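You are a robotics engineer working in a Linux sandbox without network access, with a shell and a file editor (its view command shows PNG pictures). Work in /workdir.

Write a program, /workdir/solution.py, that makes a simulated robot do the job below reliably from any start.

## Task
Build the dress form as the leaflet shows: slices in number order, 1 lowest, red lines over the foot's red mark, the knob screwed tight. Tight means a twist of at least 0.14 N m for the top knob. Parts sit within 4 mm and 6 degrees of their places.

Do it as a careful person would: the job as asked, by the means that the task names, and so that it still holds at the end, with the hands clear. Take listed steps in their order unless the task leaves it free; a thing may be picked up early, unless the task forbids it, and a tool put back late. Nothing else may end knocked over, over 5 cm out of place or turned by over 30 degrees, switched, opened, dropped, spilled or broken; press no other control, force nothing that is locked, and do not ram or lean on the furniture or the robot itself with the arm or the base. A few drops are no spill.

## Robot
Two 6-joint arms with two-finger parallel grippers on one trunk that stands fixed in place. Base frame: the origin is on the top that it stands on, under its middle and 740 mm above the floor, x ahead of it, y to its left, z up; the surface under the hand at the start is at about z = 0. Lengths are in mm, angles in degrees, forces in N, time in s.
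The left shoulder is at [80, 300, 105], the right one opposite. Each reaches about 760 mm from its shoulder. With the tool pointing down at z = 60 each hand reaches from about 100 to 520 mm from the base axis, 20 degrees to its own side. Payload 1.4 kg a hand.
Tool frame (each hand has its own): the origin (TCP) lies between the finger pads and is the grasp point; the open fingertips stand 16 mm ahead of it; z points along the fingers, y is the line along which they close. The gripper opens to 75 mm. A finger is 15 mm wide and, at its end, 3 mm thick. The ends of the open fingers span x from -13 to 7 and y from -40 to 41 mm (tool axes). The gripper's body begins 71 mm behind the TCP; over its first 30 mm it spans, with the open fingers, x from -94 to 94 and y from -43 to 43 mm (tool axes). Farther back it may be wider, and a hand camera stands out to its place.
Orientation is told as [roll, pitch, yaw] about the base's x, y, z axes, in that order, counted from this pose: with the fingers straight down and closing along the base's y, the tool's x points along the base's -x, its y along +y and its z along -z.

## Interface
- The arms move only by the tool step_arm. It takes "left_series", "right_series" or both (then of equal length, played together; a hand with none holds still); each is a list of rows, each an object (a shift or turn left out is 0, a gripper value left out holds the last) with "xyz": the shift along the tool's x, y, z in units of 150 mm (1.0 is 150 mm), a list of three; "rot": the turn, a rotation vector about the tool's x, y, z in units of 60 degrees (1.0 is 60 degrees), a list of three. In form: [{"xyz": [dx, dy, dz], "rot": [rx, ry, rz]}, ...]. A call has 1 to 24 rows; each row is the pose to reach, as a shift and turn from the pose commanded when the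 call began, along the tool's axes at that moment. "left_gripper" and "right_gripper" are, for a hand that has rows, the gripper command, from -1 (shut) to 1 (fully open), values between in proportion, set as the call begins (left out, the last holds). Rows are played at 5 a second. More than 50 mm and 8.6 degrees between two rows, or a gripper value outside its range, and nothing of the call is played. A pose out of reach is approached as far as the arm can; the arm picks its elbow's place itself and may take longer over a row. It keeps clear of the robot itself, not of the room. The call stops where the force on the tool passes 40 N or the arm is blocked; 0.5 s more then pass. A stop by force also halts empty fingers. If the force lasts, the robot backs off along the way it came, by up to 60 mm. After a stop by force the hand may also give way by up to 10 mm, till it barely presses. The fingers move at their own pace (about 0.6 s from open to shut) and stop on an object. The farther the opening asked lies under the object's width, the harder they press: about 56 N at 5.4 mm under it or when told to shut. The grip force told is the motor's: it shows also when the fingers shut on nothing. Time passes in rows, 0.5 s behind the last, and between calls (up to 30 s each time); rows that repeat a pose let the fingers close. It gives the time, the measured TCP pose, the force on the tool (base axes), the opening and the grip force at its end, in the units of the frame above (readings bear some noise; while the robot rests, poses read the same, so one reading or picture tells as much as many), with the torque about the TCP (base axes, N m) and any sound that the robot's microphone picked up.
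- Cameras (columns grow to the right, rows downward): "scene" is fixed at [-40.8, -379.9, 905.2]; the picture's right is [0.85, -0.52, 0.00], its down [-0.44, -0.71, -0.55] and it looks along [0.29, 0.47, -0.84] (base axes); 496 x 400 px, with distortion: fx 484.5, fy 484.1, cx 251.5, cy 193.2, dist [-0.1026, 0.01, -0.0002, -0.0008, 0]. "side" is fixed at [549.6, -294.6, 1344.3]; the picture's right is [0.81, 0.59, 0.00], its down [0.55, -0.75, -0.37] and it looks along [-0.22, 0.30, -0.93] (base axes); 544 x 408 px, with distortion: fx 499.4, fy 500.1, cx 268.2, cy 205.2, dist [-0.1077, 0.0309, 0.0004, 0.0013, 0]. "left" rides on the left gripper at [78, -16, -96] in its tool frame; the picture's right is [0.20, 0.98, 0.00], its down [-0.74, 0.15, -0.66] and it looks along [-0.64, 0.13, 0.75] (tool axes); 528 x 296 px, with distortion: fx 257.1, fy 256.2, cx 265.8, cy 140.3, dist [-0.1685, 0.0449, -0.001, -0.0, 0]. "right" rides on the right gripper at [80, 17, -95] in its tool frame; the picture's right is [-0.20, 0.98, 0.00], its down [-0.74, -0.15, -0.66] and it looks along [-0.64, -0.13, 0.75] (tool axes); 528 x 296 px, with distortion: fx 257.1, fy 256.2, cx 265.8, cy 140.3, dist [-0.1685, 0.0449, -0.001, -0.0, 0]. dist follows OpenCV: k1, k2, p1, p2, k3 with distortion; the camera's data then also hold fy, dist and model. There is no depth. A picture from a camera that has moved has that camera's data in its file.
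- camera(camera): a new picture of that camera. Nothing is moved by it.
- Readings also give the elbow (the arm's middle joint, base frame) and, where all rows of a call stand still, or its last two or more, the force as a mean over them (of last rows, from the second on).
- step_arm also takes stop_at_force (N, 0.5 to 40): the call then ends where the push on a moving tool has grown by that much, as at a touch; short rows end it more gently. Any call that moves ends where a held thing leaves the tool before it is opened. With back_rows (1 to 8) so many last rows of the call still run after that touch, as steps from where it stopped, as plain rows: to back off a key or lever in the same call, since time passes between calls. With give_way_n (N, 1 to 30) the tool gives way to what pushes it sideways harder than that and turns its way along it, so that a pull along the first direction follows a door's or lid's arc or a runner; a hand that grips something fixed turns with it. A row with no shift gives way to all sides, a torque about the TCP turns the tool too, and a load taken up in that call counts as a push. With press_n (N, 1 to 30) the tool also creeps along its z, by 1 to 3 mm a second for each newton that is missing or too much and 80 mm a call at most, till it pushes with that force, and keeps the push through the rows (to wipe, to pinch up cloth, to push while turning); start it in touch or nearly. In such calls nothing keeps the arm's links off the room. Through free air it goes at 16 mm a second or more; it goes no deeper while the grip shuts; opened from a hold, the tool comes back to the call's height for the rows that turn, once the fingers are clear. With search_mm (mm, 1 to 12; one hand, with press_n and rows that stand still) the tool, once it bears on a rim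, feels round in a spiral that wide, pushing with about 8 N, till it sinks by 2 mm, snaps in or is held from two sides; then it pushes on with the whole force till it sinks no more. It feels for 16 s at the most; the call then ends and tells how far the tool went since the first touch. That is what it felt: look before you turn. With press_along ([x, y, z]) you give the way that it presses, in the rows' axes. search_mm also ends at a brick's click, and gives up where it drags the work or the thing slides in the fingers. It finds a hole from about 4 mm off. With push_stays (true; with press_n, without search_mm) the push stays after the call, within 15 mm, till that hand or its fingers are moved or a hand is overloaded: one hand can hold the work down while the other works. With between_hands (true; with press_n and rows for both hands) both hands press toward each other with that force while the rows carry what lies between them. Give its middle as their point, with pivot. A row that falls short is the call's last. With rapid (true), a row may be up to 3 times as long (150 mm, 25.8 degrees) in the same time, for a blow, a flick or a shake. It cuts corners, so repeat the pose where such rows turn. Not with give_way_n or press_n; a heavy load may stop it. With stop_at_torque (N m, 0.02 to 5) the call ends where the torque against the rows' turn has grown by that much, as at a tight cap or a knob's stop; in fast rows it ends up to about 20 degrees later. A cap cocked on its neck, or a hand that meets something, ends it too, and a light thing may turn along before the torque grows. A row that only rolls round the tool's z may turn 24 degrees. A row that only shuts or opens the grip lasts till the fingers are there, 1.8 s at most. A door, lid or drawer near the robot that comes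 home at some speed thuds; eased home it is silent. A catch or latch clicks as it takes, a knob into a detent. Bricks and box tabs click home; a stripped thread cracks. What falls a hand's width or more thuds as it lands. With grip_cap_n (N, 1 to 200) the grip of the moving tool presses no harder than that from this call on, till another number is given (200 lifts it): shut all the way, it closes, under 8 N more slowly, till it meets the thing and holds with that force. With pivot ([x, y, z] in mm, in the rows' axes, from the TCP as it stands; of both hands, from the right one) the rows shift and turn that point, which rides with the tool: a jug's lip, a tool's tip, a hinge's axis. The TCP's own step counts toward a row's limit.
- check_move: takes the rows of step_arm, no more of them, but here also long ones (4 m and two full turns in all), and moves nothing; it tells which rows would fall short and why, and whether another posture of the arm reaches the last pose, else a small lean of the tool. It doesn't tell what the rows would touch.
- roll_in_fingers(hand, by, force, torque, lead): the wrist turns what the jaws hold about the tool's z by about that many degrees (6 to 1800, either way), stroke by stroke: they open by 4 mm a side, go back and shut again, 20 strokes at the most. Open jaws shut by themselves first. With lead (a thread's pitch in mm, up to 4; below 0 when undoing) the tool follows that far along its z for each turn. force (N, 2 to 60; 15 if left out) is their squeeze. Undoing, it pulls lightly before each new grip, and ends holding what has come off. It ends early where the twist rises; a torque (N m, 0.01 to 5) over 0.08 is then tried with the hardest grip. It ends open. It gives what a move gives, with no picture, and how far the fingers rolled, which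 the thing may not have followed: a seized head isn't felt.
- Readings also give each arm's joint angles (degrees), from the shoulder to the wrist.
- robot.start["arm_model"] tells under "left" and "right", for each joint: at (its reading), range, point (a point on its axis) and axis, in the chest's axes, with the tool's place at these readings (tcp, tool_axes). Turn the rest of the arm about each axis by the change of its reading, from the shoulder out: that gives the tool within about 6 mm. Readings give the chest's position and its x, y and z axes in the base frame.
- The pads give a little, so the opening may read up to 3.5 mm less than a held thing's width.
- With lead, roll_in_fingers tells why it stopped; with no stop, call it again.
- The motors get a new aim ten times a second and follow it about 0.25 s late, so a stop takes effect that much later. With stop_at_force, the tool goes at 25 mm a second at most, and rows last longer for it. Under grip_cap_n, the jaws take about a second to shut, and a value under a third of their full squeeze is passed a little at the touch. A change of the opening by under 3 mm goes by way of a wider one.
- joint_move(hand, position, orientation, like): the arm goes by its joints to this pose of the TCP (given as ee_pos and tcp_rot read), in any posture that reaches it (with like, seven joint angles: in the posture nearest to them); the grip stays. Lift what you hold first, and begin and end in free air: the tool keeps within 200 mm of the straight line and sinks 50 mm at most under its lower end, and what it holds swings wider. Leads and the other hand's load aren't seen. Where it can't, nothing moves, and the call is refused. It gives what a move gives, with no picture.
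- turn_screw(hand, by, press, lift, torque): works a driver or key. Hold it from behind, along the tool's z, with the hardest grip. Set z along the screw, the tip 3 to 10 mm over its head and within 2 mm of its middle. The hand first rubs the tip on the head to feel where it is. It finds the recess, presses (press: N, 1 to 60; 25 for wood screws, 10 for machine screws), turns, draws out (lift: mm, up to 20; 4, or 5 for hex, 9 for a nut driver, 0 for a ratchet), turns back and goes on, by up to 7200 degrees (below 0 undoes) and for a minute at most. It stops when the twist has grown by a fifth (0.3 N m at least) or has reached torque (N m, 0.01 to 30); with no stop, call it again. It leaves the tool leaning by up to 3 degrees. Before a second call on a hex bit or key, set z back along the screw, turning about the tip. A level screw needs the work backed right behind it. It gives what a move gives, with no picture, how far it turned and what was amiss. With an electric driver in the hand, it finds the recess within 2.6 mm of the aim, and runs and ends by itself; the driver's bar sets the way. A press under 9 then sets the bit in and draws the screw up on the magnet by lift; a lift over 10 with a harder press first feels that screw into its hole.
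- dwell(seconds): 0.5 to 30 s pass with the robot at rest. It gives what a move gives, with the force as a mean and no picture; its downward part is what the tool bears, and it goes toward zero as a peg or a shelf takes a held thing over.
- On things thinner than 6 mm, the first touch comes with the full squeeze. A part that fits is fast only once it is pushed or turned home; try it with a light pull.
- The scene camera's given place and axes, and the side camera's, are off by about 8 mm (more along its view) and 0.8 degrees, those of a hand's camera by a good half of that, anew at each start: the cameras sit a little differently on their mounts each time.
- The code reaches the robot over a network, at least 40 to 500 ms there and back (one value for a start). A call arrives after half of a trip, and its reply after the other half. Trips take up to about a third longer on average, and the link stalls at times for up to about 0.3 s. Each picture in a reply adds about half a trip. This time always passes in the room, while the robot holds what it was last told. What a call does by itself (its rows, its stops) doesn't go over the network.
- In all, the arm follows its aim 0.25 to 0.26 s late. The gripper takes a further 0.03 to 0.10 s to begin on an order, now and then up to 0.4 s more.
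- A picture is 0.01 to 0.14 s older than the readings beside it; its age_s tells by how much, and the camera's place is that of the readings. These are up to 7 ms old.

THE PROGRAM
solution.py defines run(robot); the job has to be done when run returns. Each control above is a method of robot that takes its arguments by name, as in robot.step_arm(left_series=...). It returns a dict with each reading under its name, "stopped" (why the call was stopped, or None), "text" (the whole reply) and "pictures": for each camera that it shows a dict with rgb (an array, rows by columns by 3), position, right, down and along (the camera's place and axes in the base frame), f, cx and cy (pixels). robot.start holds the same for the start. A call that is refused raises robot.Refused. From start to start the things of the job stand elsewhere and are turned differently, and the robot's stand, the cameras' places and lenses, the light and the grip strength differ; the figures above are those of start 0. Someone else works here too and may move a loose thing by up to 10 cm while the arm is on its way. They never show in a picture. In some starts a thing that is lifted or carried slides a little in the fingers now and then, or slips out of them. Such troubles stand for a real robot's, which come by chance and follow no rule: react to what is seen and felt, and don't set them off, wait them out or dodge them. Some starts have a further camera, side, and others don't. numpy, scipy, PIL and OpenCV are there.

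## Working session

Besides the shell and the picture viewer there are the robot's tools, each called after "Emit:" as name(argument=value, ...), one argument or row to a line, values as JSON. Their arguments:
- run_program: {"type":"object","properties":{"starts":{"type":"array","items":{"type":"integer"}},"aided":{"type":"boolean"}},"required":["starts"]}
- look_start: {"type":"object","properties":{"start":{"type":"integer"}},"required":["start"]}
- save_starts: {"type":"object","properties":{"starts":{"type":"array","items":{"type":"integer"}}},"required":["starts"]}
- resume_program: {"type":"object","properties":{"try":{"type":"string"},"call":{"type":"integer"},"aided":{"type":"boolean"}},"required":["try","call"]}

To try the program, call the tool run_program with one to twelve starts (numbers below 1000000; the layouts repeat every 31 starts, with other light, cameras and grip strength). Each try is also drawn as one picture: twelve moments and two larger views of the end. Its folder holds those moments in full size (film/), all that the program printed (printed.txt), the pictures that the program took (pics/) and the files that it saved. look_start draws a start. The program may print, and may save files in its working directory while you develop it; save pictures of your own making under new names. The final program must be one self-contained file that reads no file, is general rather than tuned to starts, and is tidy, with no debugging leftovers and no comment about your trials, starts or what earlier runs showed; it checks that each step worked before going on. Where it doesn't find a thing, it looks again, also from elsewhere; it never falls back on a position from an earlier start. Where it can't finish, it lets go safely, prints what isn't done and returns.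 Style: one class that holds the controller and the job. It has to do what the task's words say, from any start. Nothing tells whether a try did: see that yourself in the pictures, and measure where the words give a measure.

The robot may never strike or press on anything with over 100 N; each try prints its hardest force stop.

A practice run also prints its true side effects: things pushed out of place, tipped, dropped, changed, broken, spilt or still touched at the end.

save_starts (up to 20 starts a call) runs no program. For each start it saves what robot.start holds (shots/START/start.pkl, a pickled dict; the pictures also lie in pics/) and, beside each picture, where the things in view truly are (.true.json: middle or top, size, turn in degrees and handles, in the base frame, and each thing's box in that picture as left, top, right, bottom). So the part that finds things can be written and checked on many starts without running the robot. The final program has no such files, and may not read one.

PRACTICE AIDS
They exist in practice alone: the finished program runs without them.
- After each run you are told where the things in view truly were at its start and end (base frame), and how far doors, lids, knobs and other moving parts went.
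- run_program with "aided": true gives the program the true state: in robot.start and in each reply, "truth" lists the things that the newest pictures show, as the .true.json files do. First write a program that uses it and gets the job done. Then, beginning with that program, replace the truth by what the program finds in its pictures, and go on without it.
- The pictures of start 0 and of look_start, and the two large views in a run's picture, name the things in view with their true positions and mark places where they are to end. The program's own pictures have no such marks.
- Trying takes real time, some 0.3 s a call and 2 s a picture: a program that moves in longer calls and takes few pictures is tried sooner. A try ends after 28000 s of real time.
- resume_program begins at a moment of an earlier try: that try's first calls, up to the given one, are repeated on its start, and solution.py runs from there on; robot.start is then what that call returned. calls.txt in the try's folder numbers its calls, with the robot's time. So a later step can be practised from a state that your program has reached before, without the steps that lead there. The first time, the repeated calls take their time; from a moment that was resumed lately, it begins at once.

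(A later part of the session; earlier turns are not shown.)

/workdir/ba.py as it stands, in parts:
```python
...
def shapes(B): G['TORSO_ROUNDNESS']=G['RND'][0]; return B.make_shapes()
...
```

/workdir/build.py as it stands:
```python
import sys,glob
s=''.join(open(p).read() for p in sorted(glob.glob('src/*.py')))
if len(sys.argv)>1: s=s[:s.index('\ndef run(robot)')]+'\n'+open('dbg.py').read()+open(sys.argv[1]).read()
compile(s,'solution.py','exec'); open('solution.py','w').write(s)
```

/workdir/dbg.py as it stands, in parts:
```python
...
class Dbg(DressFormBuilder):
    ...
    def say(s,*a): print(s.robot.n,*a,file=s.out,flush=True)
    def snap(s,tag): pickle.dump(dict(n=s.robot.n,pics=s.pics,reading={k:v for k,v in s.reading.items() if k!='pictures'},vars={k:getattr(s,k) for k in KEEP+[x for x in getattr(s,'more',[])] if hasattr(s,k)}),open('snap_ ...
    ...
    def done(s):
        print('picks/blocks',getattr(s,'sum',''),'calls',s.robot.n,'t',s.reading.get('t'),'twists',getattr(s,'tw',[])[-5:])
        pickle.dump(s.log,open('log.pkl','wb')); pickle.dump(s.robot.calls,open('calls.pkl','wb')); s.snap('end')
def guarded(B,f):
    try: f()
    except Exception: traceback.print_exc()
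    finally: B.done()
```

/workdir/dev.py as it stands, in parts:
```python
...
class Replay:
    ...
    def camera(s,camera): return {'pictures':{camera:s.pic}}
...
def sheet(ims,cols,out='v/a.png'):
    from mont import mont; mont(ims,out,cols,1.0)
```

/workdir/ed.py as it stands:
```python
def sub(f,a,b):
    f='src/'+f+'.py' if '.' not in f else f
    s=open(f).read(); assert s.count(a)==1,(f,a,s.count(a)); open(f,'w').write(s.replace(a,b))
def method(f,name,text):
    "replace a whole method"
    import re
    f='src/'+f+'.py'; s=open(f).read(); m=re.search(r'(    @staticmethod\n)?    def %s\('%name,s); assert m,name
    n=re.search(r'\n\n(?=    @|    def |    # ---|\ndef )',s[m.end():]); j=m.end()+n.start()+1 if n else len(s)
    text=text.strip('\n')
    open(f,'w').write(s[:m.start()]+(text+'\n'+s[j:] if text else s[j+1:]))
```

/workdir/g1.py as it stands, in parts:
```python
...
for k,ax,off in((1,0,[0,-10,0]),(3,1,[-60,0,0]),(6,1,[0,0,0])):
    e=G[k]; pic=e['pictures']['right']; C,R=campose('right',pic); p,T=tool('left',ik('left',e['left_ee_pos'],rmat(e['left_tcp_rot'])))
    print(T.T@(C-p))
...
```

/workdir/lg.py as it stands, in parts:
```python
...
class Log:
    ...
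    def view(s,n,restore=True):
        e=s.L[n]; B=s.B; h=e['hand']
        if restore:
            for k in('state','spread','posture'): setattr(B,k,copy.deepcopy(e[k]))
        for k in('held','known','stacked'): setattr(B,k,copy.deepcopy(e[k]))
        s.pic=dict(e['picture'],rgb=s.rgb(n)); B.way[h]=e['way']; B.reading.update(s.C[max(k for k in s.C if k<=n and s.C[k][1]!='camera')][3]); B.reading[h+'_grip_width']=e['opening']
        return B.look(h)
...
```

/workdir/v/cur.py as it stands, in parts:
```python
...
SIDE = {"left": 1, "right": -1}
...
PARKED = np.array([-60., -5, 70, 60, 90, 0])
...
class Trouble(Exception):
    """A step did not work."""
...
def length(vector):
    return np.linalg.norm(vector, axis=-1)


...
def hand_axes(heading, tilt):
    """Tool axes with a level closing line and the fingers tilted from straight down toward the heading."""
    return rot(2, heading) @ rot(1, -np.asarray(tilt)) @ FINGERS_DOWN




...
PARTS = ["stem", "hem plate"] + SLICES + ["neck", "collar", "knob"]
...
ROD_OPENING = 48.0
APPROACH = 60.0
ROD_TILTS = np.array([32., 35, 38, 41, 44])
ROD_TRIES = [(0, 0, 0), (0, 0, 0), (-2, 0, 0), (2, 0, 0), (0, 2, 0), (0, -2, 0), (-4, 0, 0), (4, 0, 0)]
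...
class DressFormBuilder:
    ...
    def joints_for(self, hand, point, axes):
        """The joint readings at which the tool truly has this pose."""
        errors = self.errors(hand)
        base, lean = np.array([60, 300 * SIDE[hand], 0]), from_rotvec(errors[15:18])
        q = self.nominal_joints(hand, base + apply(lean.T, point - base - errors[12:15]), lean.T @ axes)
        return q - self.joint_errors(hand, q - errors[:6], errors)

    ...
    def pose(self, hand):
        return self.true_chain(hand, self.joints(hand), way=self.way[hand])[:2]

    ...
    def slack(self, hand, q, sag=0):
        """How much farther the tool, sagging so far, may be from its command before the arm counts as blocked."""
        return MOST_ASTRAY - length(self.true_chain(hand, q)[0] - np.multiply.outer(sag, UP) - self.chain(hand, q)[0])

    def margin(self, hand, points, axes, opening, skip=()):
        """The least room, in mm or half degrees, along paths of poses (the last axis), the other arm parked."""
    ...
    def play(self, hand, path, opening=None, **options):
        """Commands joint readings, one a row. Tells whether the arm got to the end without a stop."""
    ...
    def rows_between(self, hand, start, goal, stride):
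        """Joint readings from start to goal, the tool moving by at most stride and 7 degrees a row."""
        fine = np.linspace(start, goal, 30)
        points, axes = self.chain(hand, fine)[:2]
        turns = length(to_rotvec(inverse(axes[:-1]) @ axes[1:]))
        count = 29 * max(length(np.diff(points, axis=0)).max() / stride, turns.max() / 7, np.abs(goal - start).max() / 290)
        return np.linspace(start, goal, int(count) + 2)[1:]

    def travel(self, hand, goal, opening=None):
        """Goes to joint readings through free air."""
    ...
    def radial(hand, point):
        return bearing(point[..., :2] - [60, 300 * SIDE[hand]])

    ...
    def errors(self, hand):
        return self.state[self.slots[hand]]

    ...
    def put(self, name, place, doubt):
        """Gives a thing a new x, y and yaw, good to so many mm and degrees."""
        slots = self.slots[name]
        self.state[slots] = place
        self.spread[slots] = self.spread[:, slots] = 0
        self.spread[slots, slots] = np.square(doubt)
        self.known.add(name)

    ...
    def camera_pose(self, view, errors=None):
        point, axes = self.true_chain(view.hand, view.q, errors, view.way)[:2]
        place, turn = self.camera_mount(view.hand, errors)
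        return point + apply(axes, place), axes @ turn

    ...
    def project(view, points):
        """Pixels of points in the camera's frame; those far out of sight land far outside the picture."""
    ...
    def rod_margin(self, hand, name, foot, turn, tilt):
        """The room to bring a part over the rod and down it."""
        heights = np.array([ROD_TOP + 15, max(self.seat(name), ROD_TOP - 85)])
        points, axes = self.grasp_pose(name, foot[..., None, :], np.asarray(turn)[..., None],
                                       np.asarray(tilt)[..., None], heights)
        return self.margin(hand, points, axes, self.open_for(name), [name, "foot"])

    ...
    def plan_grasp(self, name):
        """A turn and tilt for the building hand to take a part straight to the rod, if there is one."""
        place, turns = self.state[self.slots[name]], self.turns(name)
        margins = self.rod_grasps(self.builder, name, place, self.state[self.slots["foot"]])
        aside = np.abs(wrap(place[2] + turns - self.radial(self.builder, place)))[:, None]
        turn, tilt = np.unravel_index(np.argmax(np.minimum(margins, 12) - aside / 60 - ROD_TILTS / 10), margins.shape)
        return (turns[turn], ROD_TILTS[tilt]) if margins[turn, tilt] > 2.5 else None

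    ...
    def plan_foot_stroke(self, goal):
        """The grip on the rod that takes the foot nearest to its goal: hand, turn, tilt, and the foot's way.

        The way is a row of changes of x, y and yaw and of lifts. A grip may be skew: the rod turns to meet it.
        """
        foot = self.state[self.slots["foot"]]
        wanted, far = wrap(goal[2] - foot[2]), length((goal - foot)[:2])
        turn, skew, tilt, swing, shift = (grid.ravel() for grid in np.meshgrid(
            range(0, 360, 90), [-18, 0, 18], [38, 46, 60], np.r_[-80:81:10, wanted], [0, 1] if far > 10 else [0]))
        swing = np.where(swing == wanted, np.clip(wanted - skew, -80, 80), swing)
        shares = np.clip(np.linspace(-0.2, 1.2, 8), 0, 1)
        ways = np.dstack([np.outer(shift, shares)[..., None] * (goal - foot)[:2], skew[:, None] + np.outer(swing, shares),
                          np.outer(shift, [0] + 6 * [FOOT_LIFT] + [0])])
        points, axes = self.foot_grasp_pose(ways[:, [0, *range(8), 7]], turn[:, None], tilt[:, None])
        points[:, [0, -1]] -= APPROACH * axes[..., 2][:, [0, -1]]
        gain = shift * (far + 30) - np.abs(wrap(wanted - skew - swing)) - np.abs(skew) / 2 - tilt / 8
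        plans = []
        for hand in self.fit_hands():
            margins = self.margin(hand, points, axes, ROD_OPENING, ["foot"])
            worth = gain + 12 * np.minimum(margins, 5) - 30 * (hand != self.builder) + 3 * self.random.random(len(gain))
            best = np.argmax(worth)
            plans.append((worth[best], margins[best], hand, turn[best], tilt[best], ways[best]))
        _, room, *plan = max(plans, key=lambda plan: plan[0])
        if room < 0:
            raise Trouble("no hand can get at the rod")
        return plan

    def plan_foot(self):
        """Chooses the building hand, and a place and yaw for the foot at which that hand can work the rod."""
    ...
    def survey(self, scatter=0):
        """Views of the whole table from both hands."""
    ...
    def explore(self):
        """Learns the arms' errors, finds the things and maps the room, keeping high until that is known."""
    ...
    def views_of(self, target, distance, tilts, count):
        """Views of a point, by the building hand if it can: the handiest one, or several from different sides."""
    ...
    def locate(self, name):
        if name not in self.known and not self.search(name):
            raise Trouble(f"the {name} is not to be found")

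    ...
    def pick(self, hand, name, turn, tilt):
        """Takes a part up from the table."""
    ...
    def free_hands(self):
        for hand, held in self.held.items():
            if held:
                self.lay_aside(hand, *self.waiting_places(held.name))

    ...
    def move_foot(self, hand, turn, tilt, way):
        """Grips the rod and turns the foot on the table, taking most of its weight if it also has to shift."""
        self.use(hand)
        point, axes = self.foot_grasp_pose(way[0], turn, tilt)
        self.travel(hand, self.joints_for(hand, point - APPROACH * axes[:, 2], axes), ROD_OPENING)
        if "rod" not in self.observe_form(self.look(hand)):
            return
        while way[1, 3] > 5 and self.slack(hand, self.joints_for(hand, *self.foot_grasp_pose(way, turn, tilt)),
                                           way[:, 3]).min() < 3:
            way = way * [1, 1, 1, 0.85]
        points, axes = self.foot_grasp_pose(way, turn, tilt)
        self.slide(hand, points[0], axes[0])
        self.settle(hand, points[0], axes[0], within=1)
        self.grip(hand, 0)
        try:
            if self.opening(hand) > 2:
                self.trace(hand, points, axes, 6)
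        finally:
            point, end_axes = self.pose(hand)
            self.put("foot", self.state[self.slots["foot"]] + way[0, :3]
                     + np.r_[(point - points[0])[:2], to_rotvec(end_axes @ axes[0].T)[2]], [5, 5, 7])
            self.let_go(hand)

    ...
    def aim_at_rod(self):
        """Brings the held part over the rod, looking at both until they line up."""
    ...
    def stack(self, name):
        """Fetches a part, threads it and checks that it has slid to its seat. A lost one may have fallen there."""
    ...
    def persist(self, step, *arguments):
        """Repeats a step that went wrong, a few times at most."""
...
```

View /workdir/v/a.png

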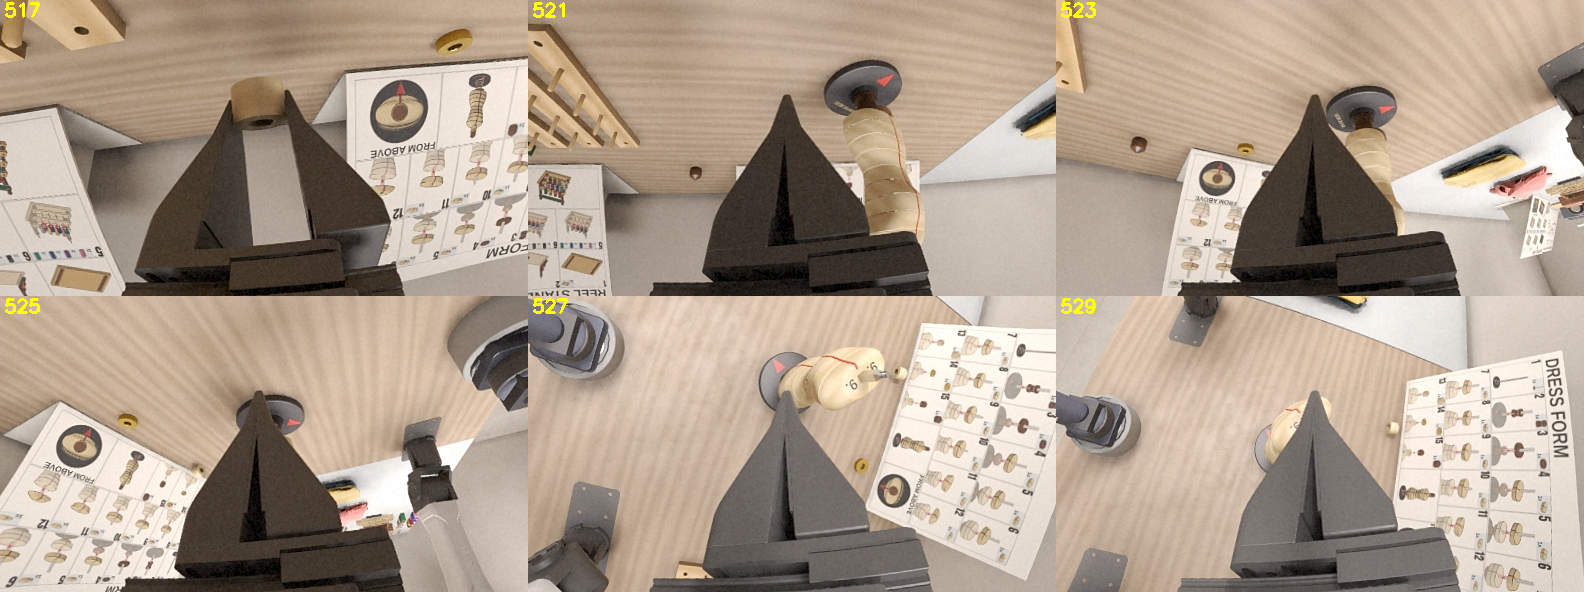

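```bash
cd /workdir; cat > d4.py <<'E'
class Drop(Dbg):
    drop=None
    def follow(s,hand,corners,stride,opening=None):
        if s.drop is None or not s.held[hand]: return Dbg.follow(s,hand,corners,stride,opening)
        c=[s.aim[hand],*corners]; rows=np.vstack([s.rows_between(hand,a,b,stride) for a,b in zip(c,c[1:])])
        k=int(s.drop*len(rows)); s.drop=None; s.held[hand]=None
        if k: s.play(hand,rows[:k])
        s.from_=s.pose(hand)[0]; s.play(hand,rows[min(k,len(rows)-1):k+3],75); raise Trouble('dropped')
def run(robot):
    B=Drop(robot); rng=np.random.default_rng(int(abs(robot.start['left_ee_pos'][0])*10))
    def reg(names):
        B.robot.camera(camera='scene')
        for n in names:
            t=B.robot.T[n]; B.put(n,np.r_[t['centre'][:2],t['yaw']],[3,3,5])
    def go():
        B.explore(); B.persist(B.set_foot); done=[]; B.snap('drops')
        for name in rng.permutation(PARTS):
            name=str(name); h=B.builder
            try:
                B.locate(name); g=B.plan_grasp(name)
                if not g: continue
                B.pick(h,name,*g); B.drop=rng.uniform(0.1,0.95); B.aim_at_rod()
            except Trouble as e:
                B.drop=None
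                if str(e)!='dropped':
                    print(name,e); B.free_hands(); continue
            B.travel(h,PARKED); done.append(name); reg(done); t=B.robot.T[name]
            print('%s z%d d%d -> z%+d t%d'%(name,B.from_[2],length(B.from_[:2]-t['centre'][:2]),t['centre'][2]-B.shapes[name].height/2,t['tilt']),end='; ')
        B.snap('survey'); B.survey(10); B.snap('close')
        odd=[n for n in PARTS if B.robot.T[n]['tilt']>2 or abs(B.robot.T[n]['centre'][2]-B.shapes[n].height/2)>2]
        print('\nodd',[(n,B.robot.T[n]['tilt']) for n in odd])
        for n in odd:
            B.say('close',n)
            try: list(B.views_of(np.array(B.robot.T[n]['centre'],float),240,[-20,-10,0,10,20,30],4))
            except Trouble as e: print(n,e)
    guarded(B,go)
E
python3 build.py d4.py
```

```text
(no output)
```

Emit:
run_program(
  starts=[12,2,7,14,19,25],
  aided=true,
)

```text
start 12: the program ran to its end; ended at 1353 s after 653 calls; force stops 0; side effects: none; picture: runs/025_start12/film.png
truly, at the start (base frame, mm): dress form foot middle [119.0, 153.0, 125.0], turned -162.0 degrees; turned stem middle [350.0, 252.0, 16.0], turned 133.0 degrees; hem plate middle [483.0, 495.0, 5.0], turned 11.0 degrees; number one slice middle [283.0, 58.0, 9.0], turned -3.0 degrees; number two slice middle [175.0, 329.0, 9.0], turned -82.0 degrees; number three slice middle [359.0, 531.0, 9.0], turned 139.0 degrees; number four slice middle [173.0, 424.0, 9.0], turned -174.0 degrees; number five slice middle [370.0, 402.0, 9.0], turned -114.0 degrees; number six slice middle [131.0, -41.0, 9.0], turned 30.0 degrees; number seven slice middle [361.0, -31.0, 9.0], turned 171.0 degrees; number eight slice middle [415.0, 64.0, 9.0], turned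 80.0 degrees; number nine slice middle [430.0, 193.0, 9.0], turned -107.0 degrees; pale neck middle [255.0, 279.0, 9.0], turned -39.0 degrees; brass collar middle [448.0, -49.0, 5.0], turned -7.0 degrees; top knob middle [272.0, 221.0, 14.0], turned -150.0 degrees; peg rail middle [330.0, -262.0, 22.0], turned 0.0 degrees
truly, at the end (base frame, mm): dress form foot middle [155.0, 72.0, 125.0], turned 176.0 degrees; turned stem middle [350.0, 252.0, 16.0], turned 133.0 degrees; hem plate middle [483.0, 495.0, 5.0], turned 11.0 degrees; number one slice middle [283.0, 58.0, 9.0], turned -3.0 degrees; number two slice middle [175.0, 329.0, 9.0], turned -82.0 degrees; number three slice middle [359.0, 531.0, 9.0], turned 139.0 degrees; number four slice middle [173.0, 424.0, 9.0], turned -174.0 degrees; number five slice middle [370.0, 402.0, 9.0], turned -114.0 degrees; number six slice middle [131.0, -41.0, 9.0], turned 30.0 degrees; number seven slice middle [361.0, -31.0, 9.0], turned 171.0 degrees; number eight slice middle [415.0, 64.0, 9.0], turned 80.0 degrees; number nine slice middle [430.0, 193.0, 9.0], turned -107.0 degrees; pale neck middle [255.0, 279.0, 9.0], turned -39.0 degrees; brass collar middle [448.0, -49.0, 5.0], turned -7.0 degrees; top knob middle [272.0, 221.0, 14.0], turned -150.0 degrees; stepped cheek middle [305.0, -615.0, 84.0], turned -90.0 degrees
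found 15 missing set() hands ['left', 'right'] off {}
the foot could not be set right; trying again
the foot could not be set right; trying again
the foot could not be set right; trying again
the foot could not be set right; trying again
the foot could not be set right; trying again
Traceback (most recent call last):
  File "solution.py", line 1852, in guarded
    try: f()
         ~^^
  File "solution.py", line 1870, in go
    B.explore(); B.persist(B.set_foot); done=[]; B.snap('drops')
                 ~~~~~~~~~^^^^^^^^^^^^
  File "solution.py", line 1847, in persist
    r=DressFormBuilder.persist(s,step,*a); s.sum=getattr(s,'sum','')+' %s:%d/%d'%(tag[:2]+tag[-1],s.picks,s.blocks); return r
  File "solution.py", line 1760, in persist
    return step(*arguments)
  File "solution.py", line 1541, in set_foot
    raise Trouble("the foot could not be set right")
<run_path>.Trouble: the foot could not be set right
picks/blocks  calls 653 t 1352.7 twists []

start 2: the program ran to its end; ended at 514 s after 261 calls; force stops 0; side effects: none; picture: runs/025_start2/film.png
truly, at the start (base frame, mm): dress form foot middle [306.0, 42.0, 125.0], turned -86.0 degrees; turned stem middle [209.0, -56.0, 16.0], turned 96.0 degrees; hem plate middle [407.0, 298.0, 5.0], turned -71.0 degrees; number one slice middle [354.0, -91.0, 9.0], turned 10.0 degrees; number two slice middle [422.0, 81.0, 9.0], turned 93.0 degrees; number three slice middle [149.0, 64.0, 9.0], turned -104.0 degrees; number four slice middle [240.0, 242.0, 9.0], turned 176.0 degrees; number five slice middle [202.0, -128.0, 9.0], turned -171.0 degrees; number six slice middle [448.0, -133.0, 9.0], turned -93.0 degrees; number seven slice middle [197.0, -247.0, 9.0], turned -14.0 degrees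; number eight slice middle [349.0, 207.0, 9.0], turned 179.0 degrees; number nine slice middle [240.0, 163.0, 9.0], turned -23.0 degrees; pale neck middle [443.0, -236.0, 9.0], turned 103.0 degrees; brass collar middle [504.0, -59.0, 5.0], turned -14.0 degrees; top knob middle [570.0, -235.0, 14.0], turned -64.0 degrees; peg rail middle [330.0, -326.0, 22.0], turned 0.0 degrees
truly, at the end (base frame, mm): dress form foot middle [307.0, 46.0, 125.0], turned -123.0 degrees; turned stem middle [283.0, -61.0, 15.0], turned -20.0 degrees; hem plate middle [407.0, 298.0, 5.0], turned -71.0 degrees; number one slice middle [354.0, -92.0, 9.0], turned 10.0 degrees; number two slice middle [422.0, 81.0, 9.0], turned 93.0 degrees; number three slice middle [228.0, 104.0, 9.0], turned 61.0 degrees; number four slice middle [240.0, 242.0, 9.0], turned 176.0 degrees; number five slice middle [350.0, -40.0, 9.0], turned 10.0 degrees; number six slice middle [496.0, -166.0, 9.0], turned -77.0 degrees; number seven slice middle [197.0, -247.0, 9.0], turned -14.0 degrees; number eight slice middle [349.0, 207.0, 9.0], turned 179.0 degrees; number nine slice middle [248.0, 191.0, 9.0], turned -24.0 degrees; pale neck middle [470.0, -52.0, 9.0], turned 39.0 degrees; brass collar middle [397.0, -34.0, 5.0], turned 36.0 degrees; top knob middle [556.0, -184.0, 14.0], turned -59.0 degrees; peg rail middle [330.0, -326.0, 22.0], turned 0.0 degrees
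found 15 missing set() hands ['left', 'right'] off {}
stem z249 d51 -> z-1 t90; slice 6 z292 d235 -> z+0 t180; neck z282 d22 -> z+0 t0; slice 3 z307 d54 -> z+0 t180; slice 5 z208 d114 -> z+0 t0; collar z330 d4 -> z+0 t0; knob z145 d5 -> z+0 t0; 
odd [('stem', 90), ('slice 3', 180), ('slice 6', 180)]
picks/blocks  set:0/0 calls 261 t 513.6 twists []

start 7: the program ran to its end; ended at 571 s after 285 calls; force stops 0; side effects: none; picture: runs/025_start7/film.png
truly, at the start (base frame, mm): dress form foot middle [344.0, 62.0, 125.0], turned 6.0 degrees; turned stem middle [421.0, 167.0, 16.0], turned 111.0 degrees; hem plate middle [489.0, 324.0, 5.0], turned -53.0 degrees; number one slice middle [314.0, -124.0, 9.0], turned -172.0 degrees; number two slice middle [378.0, 304.0, 9.0], turned -105.0 degrees; number three slice middle [191.0, 169.0, 9.0], turned -169.0 degrees; number four slice middle [231.0, 254.0, 9.0], turned -171.0 degrees; number five slice middle [133.0, -24.0, 9.0], turned -119.0 degrees; number six slice middle [472.0, 76.0, 9.0], turned -99.0 degrees; number seven slice middle [170.0, 78.0, 9.0], turned -154.0 degrees; number eight slice middle [343.0, 187.0, 9.0], turned 98.0 degrees; number nine slice middle [474.0, -22.0, 9.0], turned -3.0 degrees; pale neck middle [378.0, -250.0, 9.0], turned -80.0 degrees; brass collar middle [400.0, -114.0, 5.0], turned -82.0 degrees; top knob middle [227.0, -123.0, 14.0], turned -84.0 degrees; peg rail middle [330.0, -326.0, 22.0], turned 0.0 degrees
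truly, at the end (base frame, mm): dress form foot middle [343.0, 60.0, 125.0], turned 123.0 degrees; turned stem middle [514.0, 96.0, 15.0], turned 102.0 degrees; hem plate middle [422.0, 91.0, 5.0], turned 25.0 degrees; number one slice middle [331.0, -116.0, 9.0], turned 173.0 degrees; number two slice middle [377.0, 207.0, 19.0], turned -81.0 degrees; number three slice middle [269.0, 43.0, 16.0], turned 140.0 degrees; number four slice middle [231.0, 254.0, 9.0], turned -171.0 degrees; number five slice middle [133.0, -24.0, 9.0], turned -119.0 degrees; number six slice middle [472.0, 76.0, 9.0], turned -99.0 degrees; number seven slice middle [170.0, 78.0, 9.0], turned -154.0 degrees; number eight slice middle [343.0, 187.0, 9.0], turned 99.0 degrees; number nine slice middle [474.0, -22.0, 9.0], turned -3.0 degrees; pale neck middle [357.0, -194.0, 9.0], turned -59.0 degrees; brass collar middle [398.0, -84.0, 5.0], turned -91.0 degrees; top knob middle [273.0, -270.0, 13.0], turned -56.0 degrees; peg rail middle [330.0, -326.0, 22.0], turned 0.0 degrees
found 15 missing set() hands ['left', 'right'] off {}
stem z303 d106 -> z-1 t90; slice 1 z120 d4 -> z+0 t0; slice 2 z308 d25 -> z+10 t22; knob z198 d159 -> z+0 t98; collar z176 d2 -> z+0 t0; neck the neck is not where it was
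slice 3 z303 d18 -> z+7 t15; hem plate z287 d31 -> z+0 t180; 
odd [('stem', 90), ('hem plate', 180), ('slice 2', 22), ('slice 3', 15), ('knob', 98)]
picks/blocks  set:0/0 calls 285 t 570.9 twists []

start 14: the program ran to its end; ended at 364 s after 211 calls; force stops 0; side effects: none; picture: runs/025_start14/film.png
truly, at the start (base frame, mm): dress form foot middle [186.0, 4.0, 125.0], turned -42.0 degrees; turned stem middle [492.0, 144.0, 16.0], turned -70.0 degrees; hem plate middle [344.0, 194.0, 5.0], turned -24.0 degrees; number one slice middle [329.0, -69.0, 9.0], turned -2.0 degrees; number two slice middle [453.0, 241.0, 9.0], turned 115.0 degrees; number three slice middle [169.0, 134.0, 9.0], turned 176.0 degrees; number four slice middle [171.0, 218.0, 9.0], turned -169.0 degrees; number five slice middle [175.0, -162.0, 9.0], turned 38.0 degrees; number six slice middle [374.0, -178.0, 9.0], turned -5.0 degrees; number seven slice middle [281.0, -148.0, 9.0], turned 0.0 degrees; number eight slice middle [477.0, -76.0, 9.0], turned 61.0 degrees; number nine slice middle [332.0, 51.0, 9.0], turned -13.0 degrees; pale neck middle [485.0, 47.0, 9.0], turned -137.0 degrees; brass collar middle [484.0, -180.0, 5.0], turned -36.0 degrees; top knob middle [85.0, -112.0, 14.0], turned -139.0 degrees; peg rail middle [330.0, -326.0, 22.0], turned 0.0 degrees
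truly, at the end (base frame, mm): dress form foot middle [186.0, 4.0, 125.0], turned -42.0 degrees; turned stem middle [360.0, -102.0, 15.0], turned -136.0 degrees; hem plate middle [385.0, 83.0, 5.0], turned -42.0 degrees; number one slice middle [488.0, -61.0, 26.0], turned 53.0 degrees; number two slice middle [453.0, 241.0, 9.0], turned 115.0 degrees; number three slice middle [169.0, 134.0, 9.0], turned 176.0 degrees; number four slice middle [171.0, 218.0, 9.0], turned -169.0 degrees; number five slice middle [175.0, -162.0, 9.0], turned 38.0 degrees; number six slice middle [374.0, -178.0, 9.0], turned -5.0 degrees; number seven slice middle [281.0, -148.0, 9.0], turned 0.0 degrees; number eight slice middle [476.0, -76.0, 9.0], turned 61.0 degrees; number nine slice middle [298.0, 32.0, 9.0], turned -32.0 degrees; pale neck middle [510.0, 103.0, 9.0], turned -132.0 degrees; brass collar middle [484.0, -180.0, 5.0], turned -36.0 degrees; top knob middle [138.0, -48.0, 13.0], turned 160.0 degrees; reel stand base middle [310.0, -640.0, 9.0], turned -90.0 degrees
found 15 missing set() hands ['left', 'right'] off {}
slice 1 z344 d206 -> z+17 t0; hem plate z225 d4 -> z+0 t0; stem z297 d123 -> z-1 t90; knob z288 d47 -> z+0 t98; slice 9 z319 d16 -> z+0 t0; neck the neck is not where it was

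odd [('stem', 90), ('slice 1', 0), ('knob', 98)]
picks/blocks  set:0/0 calls 211 t 363.8 twists []

start 19: the program ran to its end; ended at 512 s after 267 calls; force stops 0; side effects: none; picture: runs/025_start19/film.png
truly, at the start (base frame, mm): dress form foot middle [302.0, 115.0, 125.0], turned -73.0 degrees; turned stem middle [419.0, 336.0, 16.0], turned 7.0 degrees; hem plate middle [341.0, 341.0, 5.0], turned 7.0 degrees; number one slice middle [155.0, 37.0, 9.0], turned -138.0 degrees; number two slice middle [490.0, 324.0, 9.0], turned 92.0 degrees; number three slice middle [174.0, 162.0, 9.0], turned -73.0 degrees; number four slice middle [216.0, 374.0, 9.0], turned -161.0 degrees; number five slice middle [255.0, 285.0, 9.0], turned 92.0 degrees; number six slice middle [457.0, 41.0, 9.0], turned -179.0 degrees; number seven slice middle [158.0, -93.0, 9.0], turned -109.0 degrees; number eight slice middle [379.0, 250.0, 9.0], turned 175.0 degrees; number nine slice middle [448.0, 147.0, 9.0], turned -41.0 degrees; pale neck middle [235.0, -63.0, 9.0], turned -169.0 degrees; brass collar middle [372.0, -88.0, 5.0], turned 54.0 degrees; top knob middle [464.0, -39.0, 14.0], turned -156.0 degrees; peg rail middle [330.0, -294.0, 22.0], turned 0.0 degrees
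truly, at the end (base frame, mm): dress form foot middle [305.0, 112.0, 125.0], turned -54.0 degrees; turned stem middle [340.0, 205.0, 15.0], turned 150.0 degrees; hem plate middle [389.0, 305.0, 5.0], turned -9.0 degrees; number one slice middle [213.0, 16.0, 9.0], turned -117.0 degrees; number two slice middle [490.0, 324.0, 9.0], turned 92.0 degrees; number three slice middle [174.0, 162.0, 9.0], turned -73.0 degrees; number four slice middle [216.0, 374.0, 9.0], turned -161.0 degrees; number five slice middle [255.0, 285.0, 9.0], turned 92.0 degrees; number six slice middle [457.0, 41.0, 9.0], turned -179.0 degrees; number seven slice middle [238.0, -157.0, 9.0], turned 48.0 degrees; number eight slice middle [378.0, 248.0, 9.0], turned 174.0 degrees; number nine slice middle [358.0, 149.0, 17.0], turned 146.0 degrees; pale neck middle [221.0, -37.0, 9.0], turned 21.0 degrees; brass collar middle [361.0, -8.0, 5.0], turned -7.0 degrees; top knob middle [454.0, -160.0, 13.0], turned 3.0 degrees; peg rail middle [330.0, -226.0, 22.0], turned 0.0 degrees
found 15 missing set() hands ['left', 'right'] off {}
slice 7 z261 d105 -> z+0 t0; stem z169 d165 -> z-1 t90; knob z175 d147 -> z+0 t98; slice 9 z311 d33 -> z+8 t148; collar z218 d25 -> z+0 t180; slice 1 z144 d14 -> z+0 t0; hem plate z186 d16 -> z+0 t0; neck the neck is not where it was

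odd [('stem', 90), ('slice 9', 148), ('collar', 180), ('knob', 98)]
picks/blocks  set:0/0 calls 267 t 511.2 twists []

start 25: the program ran to its end; ended at 369 s after 215 calls; force stops 0; side effects: none; picture: runs/025_start25/film.png
truly, at the start (base frame, mm): dress form foot middle [271.0, 75.0, 125.0], turned -98.0 degrees; turned stem middle [315.0, 290.0, 16.0], turned 51.0 degrees; hem plate middle [411.0, 205.0, 5.0], turned 34.0 degrees; number one slice middle [253.0, -68.0, 9.0], turned -77.0 degrees; number two slice middle [193.0, 350.0, 9.0], turned 1.0 degrees; number three slice middle [89.0, 115.0, 9.0], turned 109.0 degrees; number four slice middle [193.0, 220.0, 9.0], turned -158.0 degrees; number five slice middle [122.0, -56.0, 9.0], turned -113.0 degrees; number six slice middle [380.0, -249.0, 9.0], turned 175.0 degrees; number seven slice middle [135.0, -196.0, 9.0], turned -131.0 degrees; number eight slice middle [307.0, 199.0, 9.0], turned -90.0 degrees; number nine slice middle [407.0, 58.0, 9.0], turned -176.0 degrees; pale neck middle [309.0, -181.0, 9.0], turned -39.0 degrees; brass collar middle [340.0, -109.0, 5.0], turned 141.0 degrees; top knob middle [347.0, -16.0, 14.0], turned 93.0 degrees; peg rail middle [280.0, -326.0, 22.0], turned 0.0 degrees
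truly, at the end (base frame, mm): dress form foot middle [271.0, 71.0, 125.0], turned -64.0 degrees; turned stem middle [315.0, 290.0, 16.0], turned 51.0 degrees; hem plate middle [436.0, 161.0, 5.0], turned 28.0 degrees; number one slice middle [253.0, -68.0, 9.0], turned -78.0 degrees; number two slice middle [193.0, 350.0, 9.0], turned 1.0 degrees; number three slice middle [89.0, 115.0, 9.0], turned 109.0 degrees; number four slice middle [193.0, 220.0, 9.0], turned -158.0 degrees; number five slice middle [30.0, -137.0, 9.0], turned -157.0 degrees; number six slice middle [380.0, -249.0, 9.0], turned 175.0 degrees; number seven slice middle [310.0, -27.0, 9.0], turned -94.0 degrees; number eight slice middle [307.0, 199.0, 9.0], turned -90.0 degrees; number nine slice middle [407.0, 58.0, 9.0], turned -176.0 degrees; pale neck middle [297.0, -17.0, 26.0], turned -30.0 degrees; brass collar middle [351.0, -118.0, 5.0], turned 141.0 degrees; top knob middle [397.0, -13.0, 14.0], turned 123.0 degrees; peg rail middle [280.0, -326.0, 22.0], turned 0.0 degrees
found 15 missing set() hands ['left', 'right'] off {}
collar z94 d5 -> z+0 t0; slice 7 z295 d40 -> z+0 t180; hem plate z144 d9 -> z+0 t0; neck z286 d10 -> z+17 t0; slice 5 z257 d203 -> z+0 t0; 
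odd [('slice 7', 180), ('neck', 0)]
picks/blocks  set:0/0 calls 215 t 368.8 twists []
```

```bash
cd /workdir; grep -v 'see\|settle\|find' runs/025_start12/detail.txt | head -40; python3 - <<'E'
from lg import *
L=Log('025_start12'); B=L.B
for h in SIDE: print(h,B.errors(h)[:18])
print(B.plan_foot())
print([ (n,e['truth']['foot']['centre'][:2],e['truth']['foot']['yaw']) for n,e in L.L.items() if e['by']=='move_foot'][:14])
E
```

```text
55 ===== set_foot
61 move foot [116.9 151.1 197.9] left 90 38 0.0 [ 47.1 -99.1 -30.    0. ]
80 move foot [153.9  75.6 169.8] left 90 46 0.0 [-0. -0.  0.  0.]
95 move foot [153.7  75.9 170.1] left 90 46 0.0 [ 0. -0.  0.  0.]
111 move foot [153.9  75.9 170.4] left 90 46 0.0 [ 0. -0.  0.  0.]
128 move foot [153.5  75.9 170.7] left 90 46 0.0 [-0.  0.  0.  0.]
146 move foot [153.6  75.8 170.9] left 90 46 0.0 [-0. -0.  0.  0.]
163 move foot [153.1  75.6 171.6] left 90 38 0.0 [-0. -0.  0.  0.]
179 move foot [153.1  75.6 171.7] left 90 38 0.0 [-0.  0.  0.  0.]
196 move foot [153.   75.5 172.2] left 90 38 0.0 [-0.  0.  0.  0.]
211 move foot [153.   74.8 172.8] left 90 38 0.0 [-0.  0.  0.  0.]
227 move foot [153.   74.7 173.1] left 90 46 0.0 [-0.  0.  0.  0.]
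242 move foot [153.1  74.3 173.4] left 90 46 0.0 [ 0. -0.  0.  0.]
257 move foot [152.7  74.1 173.8] left 90 38 0.0 [0. 0. 0. 0.]
273 move foot [152.8  74.2 174.2] left 90 38 0.0 [-0. -0.  0.  0.]
289 move foot [152.9  74.2 174.9] left 90 38 0.0 [0. 0. 0. 0.]
307 move foot [152.9  74.1 175.4] left 90 38 0.0 [-0.  0.  0.  0.]
324 move foot [152.5  73.8 175.7] left 90 46 0.0 [-0. -0.  0.  0.]
339 move foot [153.1  73.2 175.9] left 90 38 0.0 [-0.  0.  0.  0.]
357 move foot [152.6  73.6 175.9] left 90 38 0.0 [ 0. -0.  0.  0.]
372 move foot [152.6  73.5 176.5] left 90 46 0.0 [ -0.   0. -10.   0.]
388 move foot [154.8  73.  168.8] left 90 46 0.0 [0. 0. 0. 0.]
404 move foot [154.4  72.9 169.5] left 90 46 0.0 [ 0. -0.  0.  0.]
420 move foot [154.8  73.  169.7] left 90 46 0.0 [0. 0. 0. 0.]
436 move foot [154.4  72.9 170. ] left 90 46 0.0 [-0. -0.  0.  0.]
452 move foot [154.2  72.9 170.5] left 90 46 0.0 [ 0. -0.  0.  0.]
468 move foot [154.1  72.7 170.8] left 90 46 0.0 [-0.  0.  0.  0.]
486 move foot [154.2  72.6 171.5] left 90 38 0.0 [0. 0. 0. 0.]
503 move foot [154.   73.1 171.9] left 90 38 0.0 [-0.  0.  0.  0.]
522 move foot [154.1  72.8 172.4] left 90 38 0.0 [-0.  0.  0.  0.]
540 move foot [153.9  72.8 173.1] left 90 38 0.0 [ 0. -0.  0.  0.]
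558 move foot [153.7  73.1 173.5] left 90 38 0.0 [-0.  0.  0.  0.]
576 move foot [153.5  73.  173.8] left 90 46 0.0 [-0.  0.  0.  0.]
594 move foot [153.7  72.8 174.3] left 90 38 0.0 [ 0. -0.  0.  0.]
610 move foot [153.4  73.1 174.4] left 90 38 0.0 [-0. -0.  0.  0.]
625 move foot [153.   73.1 175.1] left 90 46 0.0 [ 0. -0.  0.  0.]
640 move foot [153.2  73.  175.4] left 90 38 0.0 [ 0. -0.  0.  0.]
left [ 0.46  0.62 -0.28  2.2   0.33 -3.83  0.76  2.57  1.31  0.43 -0.35 -1.27  9.35 -1.98 -6.97 -0.1  -1.32 -0.  ]
right [-0.16  0.05  0.68  7.85 -2.47 -1.65  7.49 -0.79 -3.69 -0.57 -0.02  0.34 32.47 -2.1  -5.69  0.3  -0.02  0.  ]
('left', array([ 153.14,   72.65, -232.72]))
[(65, [119.0, 153.0], -162.0), (82, [157.0, 76.0], 170.0), (97, [156.0, 76.0], 170.0), (113, [156.0, 76.0], 170.0), (130, [156.0, 76.0], 171.0), (148, [156.0, 76.0], 171.0), (165, [156.0, 75.0], 172.0), (181, [156.0, 75.0], 172.0), (198, [156.0, 75.0], 172.0), (213, [156.0, 74.0], 173.0), (229, [156.0, 74.0], 173.0), (244, [156.0, 74.0], 174.0), (259, [156.0, 74.0], 174.0), (275, [156.0, 74.0], 174.0)]
```

```bash
cd /workdir; python3 - <<'E'
from lg import *
for r in ('7','14','19'):
    L=Log('025_start'+r); last=None
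    for n,e in sorted(L.L.items()):
        t=e['truth'].get('neck')
        if t and (last is None or length(np.array(t['centre'])-last)>3): print(r,n,e['by'],t['centre'],t['tilt'],L.C[max(k for k in L.C if k<n and L.C[k][1]!='camera')][3][e['hand']+'_ee_pos']); last=np.array(t['centre'])
E
```

```text
7 5 survey [378.0, -250.0, 9.0] 0 [186.6, -5.4, 317.8]
7 162 pick [357.0, -194.0, 9.0] 0 [334.9, -237.5, 84.5]
14 5 survey [485.0, 47.0, 9.0] 0 [186.0, -3.7, 317.5]
14 134 pick [498.0, 77.0, 9.0] 0 [458.1, 68.5, 64.2]
14 137 survey [510.0, 103.0, 9.0] 0 [234.1, -33.1, 310.2]
19 5 survey [235.0, -63.0, 9.0] 0 [182.7, -4.4, 318.0]
19 93 pick [221.0, -37.0, 9.0] 0 [384.9, 335.0, 78.8]
```

```bash
cd /workdir; cat > t24.py <<'E'
from lg import *
L=Log('025_start12'); B=L.B
foot=B.state[B.slots['foot']]; print(foot,B.radial('left',foot),B.radial('right',foot))
for h in SIDE:
  print(h,'headings rel. radial'); rel=np.arange(-90,91,15); print(rel)
  for tilt in (30,38,46,60,70):
    ax=hand_axes(B.radial(h,foot)+rel,tilt); p=np.r_[foot[:2],215]+0*ax[:,0]
    pts=np.stack([p,p-60*ax[:,:,2]],1)
    q=B.joints_for(h,p,ax)
    print(tilt,B.margin(h,pts[:,:1],ax[:,None],48,['foot']).round(0),B.margin(h,pts[:,1:],ax[:,None],48,['foot']).round(0)); 
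    if tilt==46: print(q.round(0)[4:11], B.slack(h,q))
for t in (0,180): print(t,B.rod_margin('left','slice 1',foot,t,ROD_TILTS))
for y in range(100,180,10): print(y,B.rod_margin('left','slice 1',np.r_[foot[:2],y],180,ROD_TILTS))
E
python3 t24.py; python3 - <<'E'
from PIL import Image
import glob
print(glob.glob('/workdir/runs/025_start12/film/*')[-3:])
E
```

```text
[153.14  72.65 175.7 ] -67.72112068038672 75.96662015277596
left headings rel. radial
[-90 -75 -60 -45 -30 -15   0  15  30  45  60  75  90]
30 [-134. -117.   -0.   14.   26.   33.   35.   32.   25.   14.   -1. -117. -133.] [-169. -152. -135. -118. -104.    5.    8.    5. -104. -118. -134. -152. -169.]
38 [-141. -120.    2.   23.   38.   48.   51.   47.   38.   22.    2. -120. -140.] [-177. -157. -135. -113.    6.   19.   24.   19.    6. -113. -135. -156. -176.]
46 [-150. -126.    3.   31.   51.   56.   55.   56.   50.   29.    2. -125. -150.] [-186. -165. -140. -112.   14.   33.   40.   33.   14. -112. -139. -164. -185.]
[[ 52. -29. 112.  59.  58. -30.]
 [ 59. -34. 115.  53.  72. -12.]
 [ 67. -35. 116.  51.  89.   5.]
 [ 76. -34. 115.  53. 105.  21.]
 [ 82. -29. 111.  60. 119.  40.]
 [ 87. -22. 106.  70. 129.  60.]
 [ 88. -13.  98.  84. 134.  82.]] [52.11 50.84 49.39 47.94 46.6  45.47 44.71 44.54 44.94 45.73 46.75 47.85 48.97]
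60 [-171. -144. -103.   43.   54.   49.   47.   49.   54.   14. -104. -143. -170.] [-202. -182. -157. -123.   20.   47.   30.   47.   19. -122. -156. -181. -201.]
70 [-189. -165. -118.   37.   50.   43.   41.   44.   51.   14. -118. -162. -186.] [-212. -196. -176. -144.   12.   33.    6.   35.   11. -143. -174. -194. -212.]
right headings rel. radial
[-90 -75 -60 -45 -30 -15   0  15  30  45  60  75  90]
30 [-259. -136. -110.   -9.    5.   13.   15.   23.   34.   22.    4. -119. -147.] [-259. -259. -259. -125. -103.   10.   16.   14.    6. -110. -136. -259. -259.]
38 [-259. -135.   -1.  -14.   -1.   -8.   -6.    5.   26.   41.   18. -112. -149.] [-259. -259. -144. -106.    0.   -5.    1.   20.   31.   12. -118. -259. -259.]
46 [-259. -136.    2.  -17.  -13.  -25.  -24.  -10.   17.   53.   31. -107. -153.] [-259. -259. -134.  -35.  -13.  -23.  -18.    5.   45.   31. -104. -154. -259.]
[[ 90.   0.  89.  44. 123.  36.]
 [ 87.  -4.  94.  36. 111.  20.]
 [ 82.  -6.  97.  33.  97.   6.]
 [ 78.  -6.  96.  33.  83.  -8.]
 [ 74.  -3.  93.  38.  70. -22.]
 [ 71.   3.  86.  48.  58. -39.]
 [ 68.  11.  75.  62.  50. -58.]] [ 3.79  6.72  3.45  0.62 -1.66 -3.06 -3.06 -1.3   2.08  6.6  11.62 16.44 20.48]
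60 [-259. -145.  -28.  -34.  -21.  -43.  -50.  -33.    6.   59.   57. -103. -168.] [-259. -259. -129.  -38.  -37.  -39.  -45.  -17.   44.   65.   13. -153. -259.]
70 [-260. -163.  -42.  -35.  -14.  -46.  -62.  -45.    2.   65.   42. -108. -189.] [-260. -243. -138.  -38.  -28.  -37.  -58.  -28.   45.   51.   21. -167. -259.]
0 [-204.53 -209.27 -213.86 -218.25 -222.41]
180 [-138.49 -137.56 -136.91 -136.58 -136.6 ]
100 [ 6.73 13.28 19.85 26.45 33.07]
110 [ 8.5  15.25 22.02 28.81 35.62]
120 [ 7.72 14.38 21.05 27.73 34.43]
130 [ 4.43 10.69 16.95 23.22 29.5 ]
140 [-1.32  4.23  9.76 15.27 20.77]
150 [-109.39 -104.85   -0.4     3.98    8.29]
160 [-119.51 -116.26 -113.18 -110.26 -107.54]
170 [-131.27 -129.48 -127.94 -126.68 -125.72]
['/workdir/runs/025_start12/film/04_226s.png', '/workdir/runs/025_start12/film/08_871s.png', '/workdir/runs/025_start12/film/01_42s.png']
```

```bash
cd /workdir; python3 - <<'E'
from ed import *
sub('f_plan','points[:, [0, -1]] -= APPROACH * axes[..., 2][:, [0, -1]]','points[:, [0, -1]] -= ROD_APPROACH * axes[..., 2][:, [0, -1]]')
sub('g_job','self.joints_for(hand, point - APPROACH * axes[:, 2], axes), ROD_OPENING)','self.joints_for(hand, point - ROD_APPROACH * axes[:, 2], axes), ROD_OPENING)')
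sub('ab_parts','APPROACH = 60.0\n','ROD_APPROACH = 32.0\nAPPROACH = 60.0\n')
E
cat t10.py; python3 - <<'E'
from lg import *
L=Log('025_start12'); B=L.B
for y in range(130,260,10):
    B.state[B.slots['foot'][2]]=y
    h,t,ti,w=B.plan_foot_stroke(np.array([153.1,72.6,122.]))
    print(y,h,t,ti,w[0,2],w[-1])
E
```

```text
from dev import *
def synth(i):
    B=builder(i); T=tplaces(i)
    for n in T: B.put(n,T[n],[.5,.5,.5])
    B.spread[:84,:84]*=0.01
    X,Y=np.meshgrid(*[ROOM_CORNER[k]+np.arange(0,ROOM_SIZE[k],8)+4 for k in(0,1)],indexing='ij'); P=np.array([T[n][:2] for n in T])
    x0=max(500,T['foot'][0]+60,max(T[n][0]+25 for n in T )+25); yc=np.mean([P[:,1].min(),P[:,1].max()])
    H=np.full(X.shape,-100.); leaf=(X>x0)&(abs(Y-yc-40)<200)&(length(np.dstack([X,Y])[:,:,None]-P).min(-1)>35); H[leaf]=np.clip((X[leaf]-x0+12)*1.9,45,266)
    H[(Y<P[:,1].min()-60)&(X>200)|(Y>P[:,1].max()+70)|(X<95)&(abs(abs(Y)-300)<100)]=45
    B.table=ndimage.distance_transform_edt(H<0)*8; B.set_room(H); B.first_places=P
    return B,T
if __name__=='__main__':
  for i in map(int,sys.argv[1:]):
    B,T=synth(i); t=time.time(); out=''
    for k in range(6):
        h,f=B.plan_foot(); B.builder=h; m=f-B.state[B.slots['foot']]
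        if length(m[:2])<10 and abs(wrap(m[2]))<8: break
        try: hh,tu,ti,w=B.plan_foot_stroke(f)
        except Trouble: out+=' NOGRIP'; break
        B.put('foot',B.state[B.slots['foot']]+w[-1,:3],[.5]*3); out+=' [%s %d %d%s]'%(hh[0],length(w[-1,:2]),w[-1,2],'s' if w[0,2] else '')
    out+=' arc %d'%len(B.knob_arc()[0])
    if os.environ.get('FOOT'): print(i,h[0],'r %d'%length(f[:2]-[60,300*SIDE[h]]),out,flush=True); continue
    for n in PARTS:
        if n not in T: out+=' ?'; B.stacked.append(n); continue
        for k in range(4):
            g=B.plan_grasp(n)
            if g: out+=' %d'%g[1]; break
            PL,W=B.waiting_places(n)
            try: hh,tu,ti=B.plan_move(n,PL,W)
            except Trouble: out+=' [%s FAIL]'%n; break
            room=B.pick_margin(hh,n,PL,tu,ti); k=np.argmax(W+np.minimum(room,10)-40*(room<2)); pl=PL[k]; B.dev_room=min(room[k],B.pick_margin(hh,n,B.state[B.slots[n]],tu,ti))
            B.put(n,pl,[.5]*3); out+=' '+hh[0].upper()+('/%d'%tu if n in SLICES and tu%180 else '')+('(%.0f)'%B.dev_room if B.dev_room<4 else '')+'>'
        B.stacked.append(n)
    print(i,h[0],'r %d moved %d turned %d'%(length(f[:2]-[60,300*SIDE[h]]),length(f[:2]-T['foot'][:2]),wrap(f[2]-T['foot'][2])),out,'%.0fs'%(time.time()-t),flush=True)
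130 left 180 46 0.0 [-0. -0. -8.  0.]
140 left 180 46 0.0 [ -0.  -0. -18.   0.]
150 left 180 38 0.0 [ -0.  -0. -28.   0.]
160 left 180 38 -18.0 [ -0.  -0. -38.   0.]
170 left 180 38 -18.0 [ -0.  -0. -48.   0.]
180 left 90 38 0.0 [ -0.  -0. -20.   0.]
190 left 90 38 0.0 [ -0.  -0. -30.   0.]
200 left 90 46 0.0 [ -0.  -0. -40.   0.]
210 left 90 38 0.0 [ -0.  -0. -50.   0.]
220 left 90 38 0.0 [ -0.  -0. -60.   0.]
230 left 90 46 0.0 [ -0.  -0. -70.   0.]
240 left 90 38 0.0 [ -0.  -0. -80.   0.]
250 left 90 38 -18.0 [ -0.  -0. -88.   0.]
```

```bash
cd /workdir; cat > fal.py <<'E'
from lg import *
import re
def cases():
    for r in ('2','7','14','19','25'):
        L=Log('025_start'+r); D=[l.split() for l in open(L.run+'/detail.txt') if ' close ' in l]; ns=sorted(L.L)
        n0=int(re.findall(r'_(\d+)\.pkl',glob.glob(L.run+'/snap_survey*')[0])[0]); n1=int(D[0][0])
        ends=[int(d[0]) for d in D]+[9999]
        for d,a,b in zip(D,ends,ends[1:]):
            name=' '.join(d[2:]); close=[n for n in ns if a<n<=b]
            yield L,name,L.L[ns[-1]]['truth'][name],close,[n for n in ns if n0<n<=n1]
if __name__=='__main__':
    ims=[]
    for L,name,t,close,sur in cases():
        print(L.run,name,t['centre'],t['yaw'],t['tilt'],close,len(sur))
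        for n in close[:4:1][1:4:2]:
            v=L.view(n); c,R=L.B.camera_pose(v); p=L.B.project(v,(np.array(t['centre'])-c)@R)
            im=cv2.getRectSubPix(v.picture['rgb'][...,::-1].copy(),(130,110),tuple(map(float,p))); ims.append(cv2.putText(cv2.resize(im,None,fx=2,fy=2,interpolation=cv2.INTER_CUBIC),name+' %d'%t['tilt'],(3,14),0,.5,(255,0,0),1))
    sheet(ims,6)
E
python3 fal.py
```

```text
runs/025_start2 stem [283.0, -61.0, 15.0] -20.0 90 [238, 240, 242, 244] 24
runs/025_start2 slice 3 [228.0, 104.0, 9.0] 61.0 180 [246, 248, 250, 252] 24
runs/025_start2 slice 6 [496.0, -166.0, 9.0] -77.0 180 [255, 257, 259, 261] 24
runs/025_start7 stem [514.0, 96.0, 15.0] 102.0 90 [245, 247, 249, 251] 24
runs/025_start7 hem plate [422.0, 91.0, 5.0] 25.0 180 [254, 256, 258, 260] 24
runs/025_start7 slice 2 [377.0, 207.0, 19.0] -81.0 22 [262, 264, 266, 268] 24
runs/025_start7 slice 3 [269.0, 43.0, 16.0] 140.0 15 [271, 273, 275, 277] 24
runs/025_start7 knob [273.0, -270.0, 13.0] -56.0 98 [279, 281, 283, 285] 24
runs/025_start14 stem [360.0, -102.0, 15.0] -136.0 90 [189, 191, 193, 195] 24
runs/025_start14 slice 1 [488.0, -61.0, 26.0] 53.0 0 [197, 199, 201, 203] 24
runs/025_start14 knob [138.0, -48.0, 13.0] 160.0 98 [205, 207, 209, 211] 24
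runs/025_start19 stem [340.0, 205.0, 15.0] 150.0 90 [237, 239, 241, 243] 24
runs/025_start19 slice 9 [358.0, 149.0, 17.0] 146.0 148 [245, 247, 249, 251] 24
runs/025_start19 collar [361.0, -8.0, 5.0] -7.0 180 [253, 255, 257, 259] 24
runs/025_start19 knob [454.0, -160.0, 13.0] 3.0 98 [261, 263, 265, 267] 24
runs/025_start25 slice 7 [310.0, -27.0, 9.0] -94.0 180 [201, 203, 205, 207] 24
runs/025_start25 neck [297.0, -17.0, 26.0] -30.0 0 [209, 211, 213, 215] 24
```

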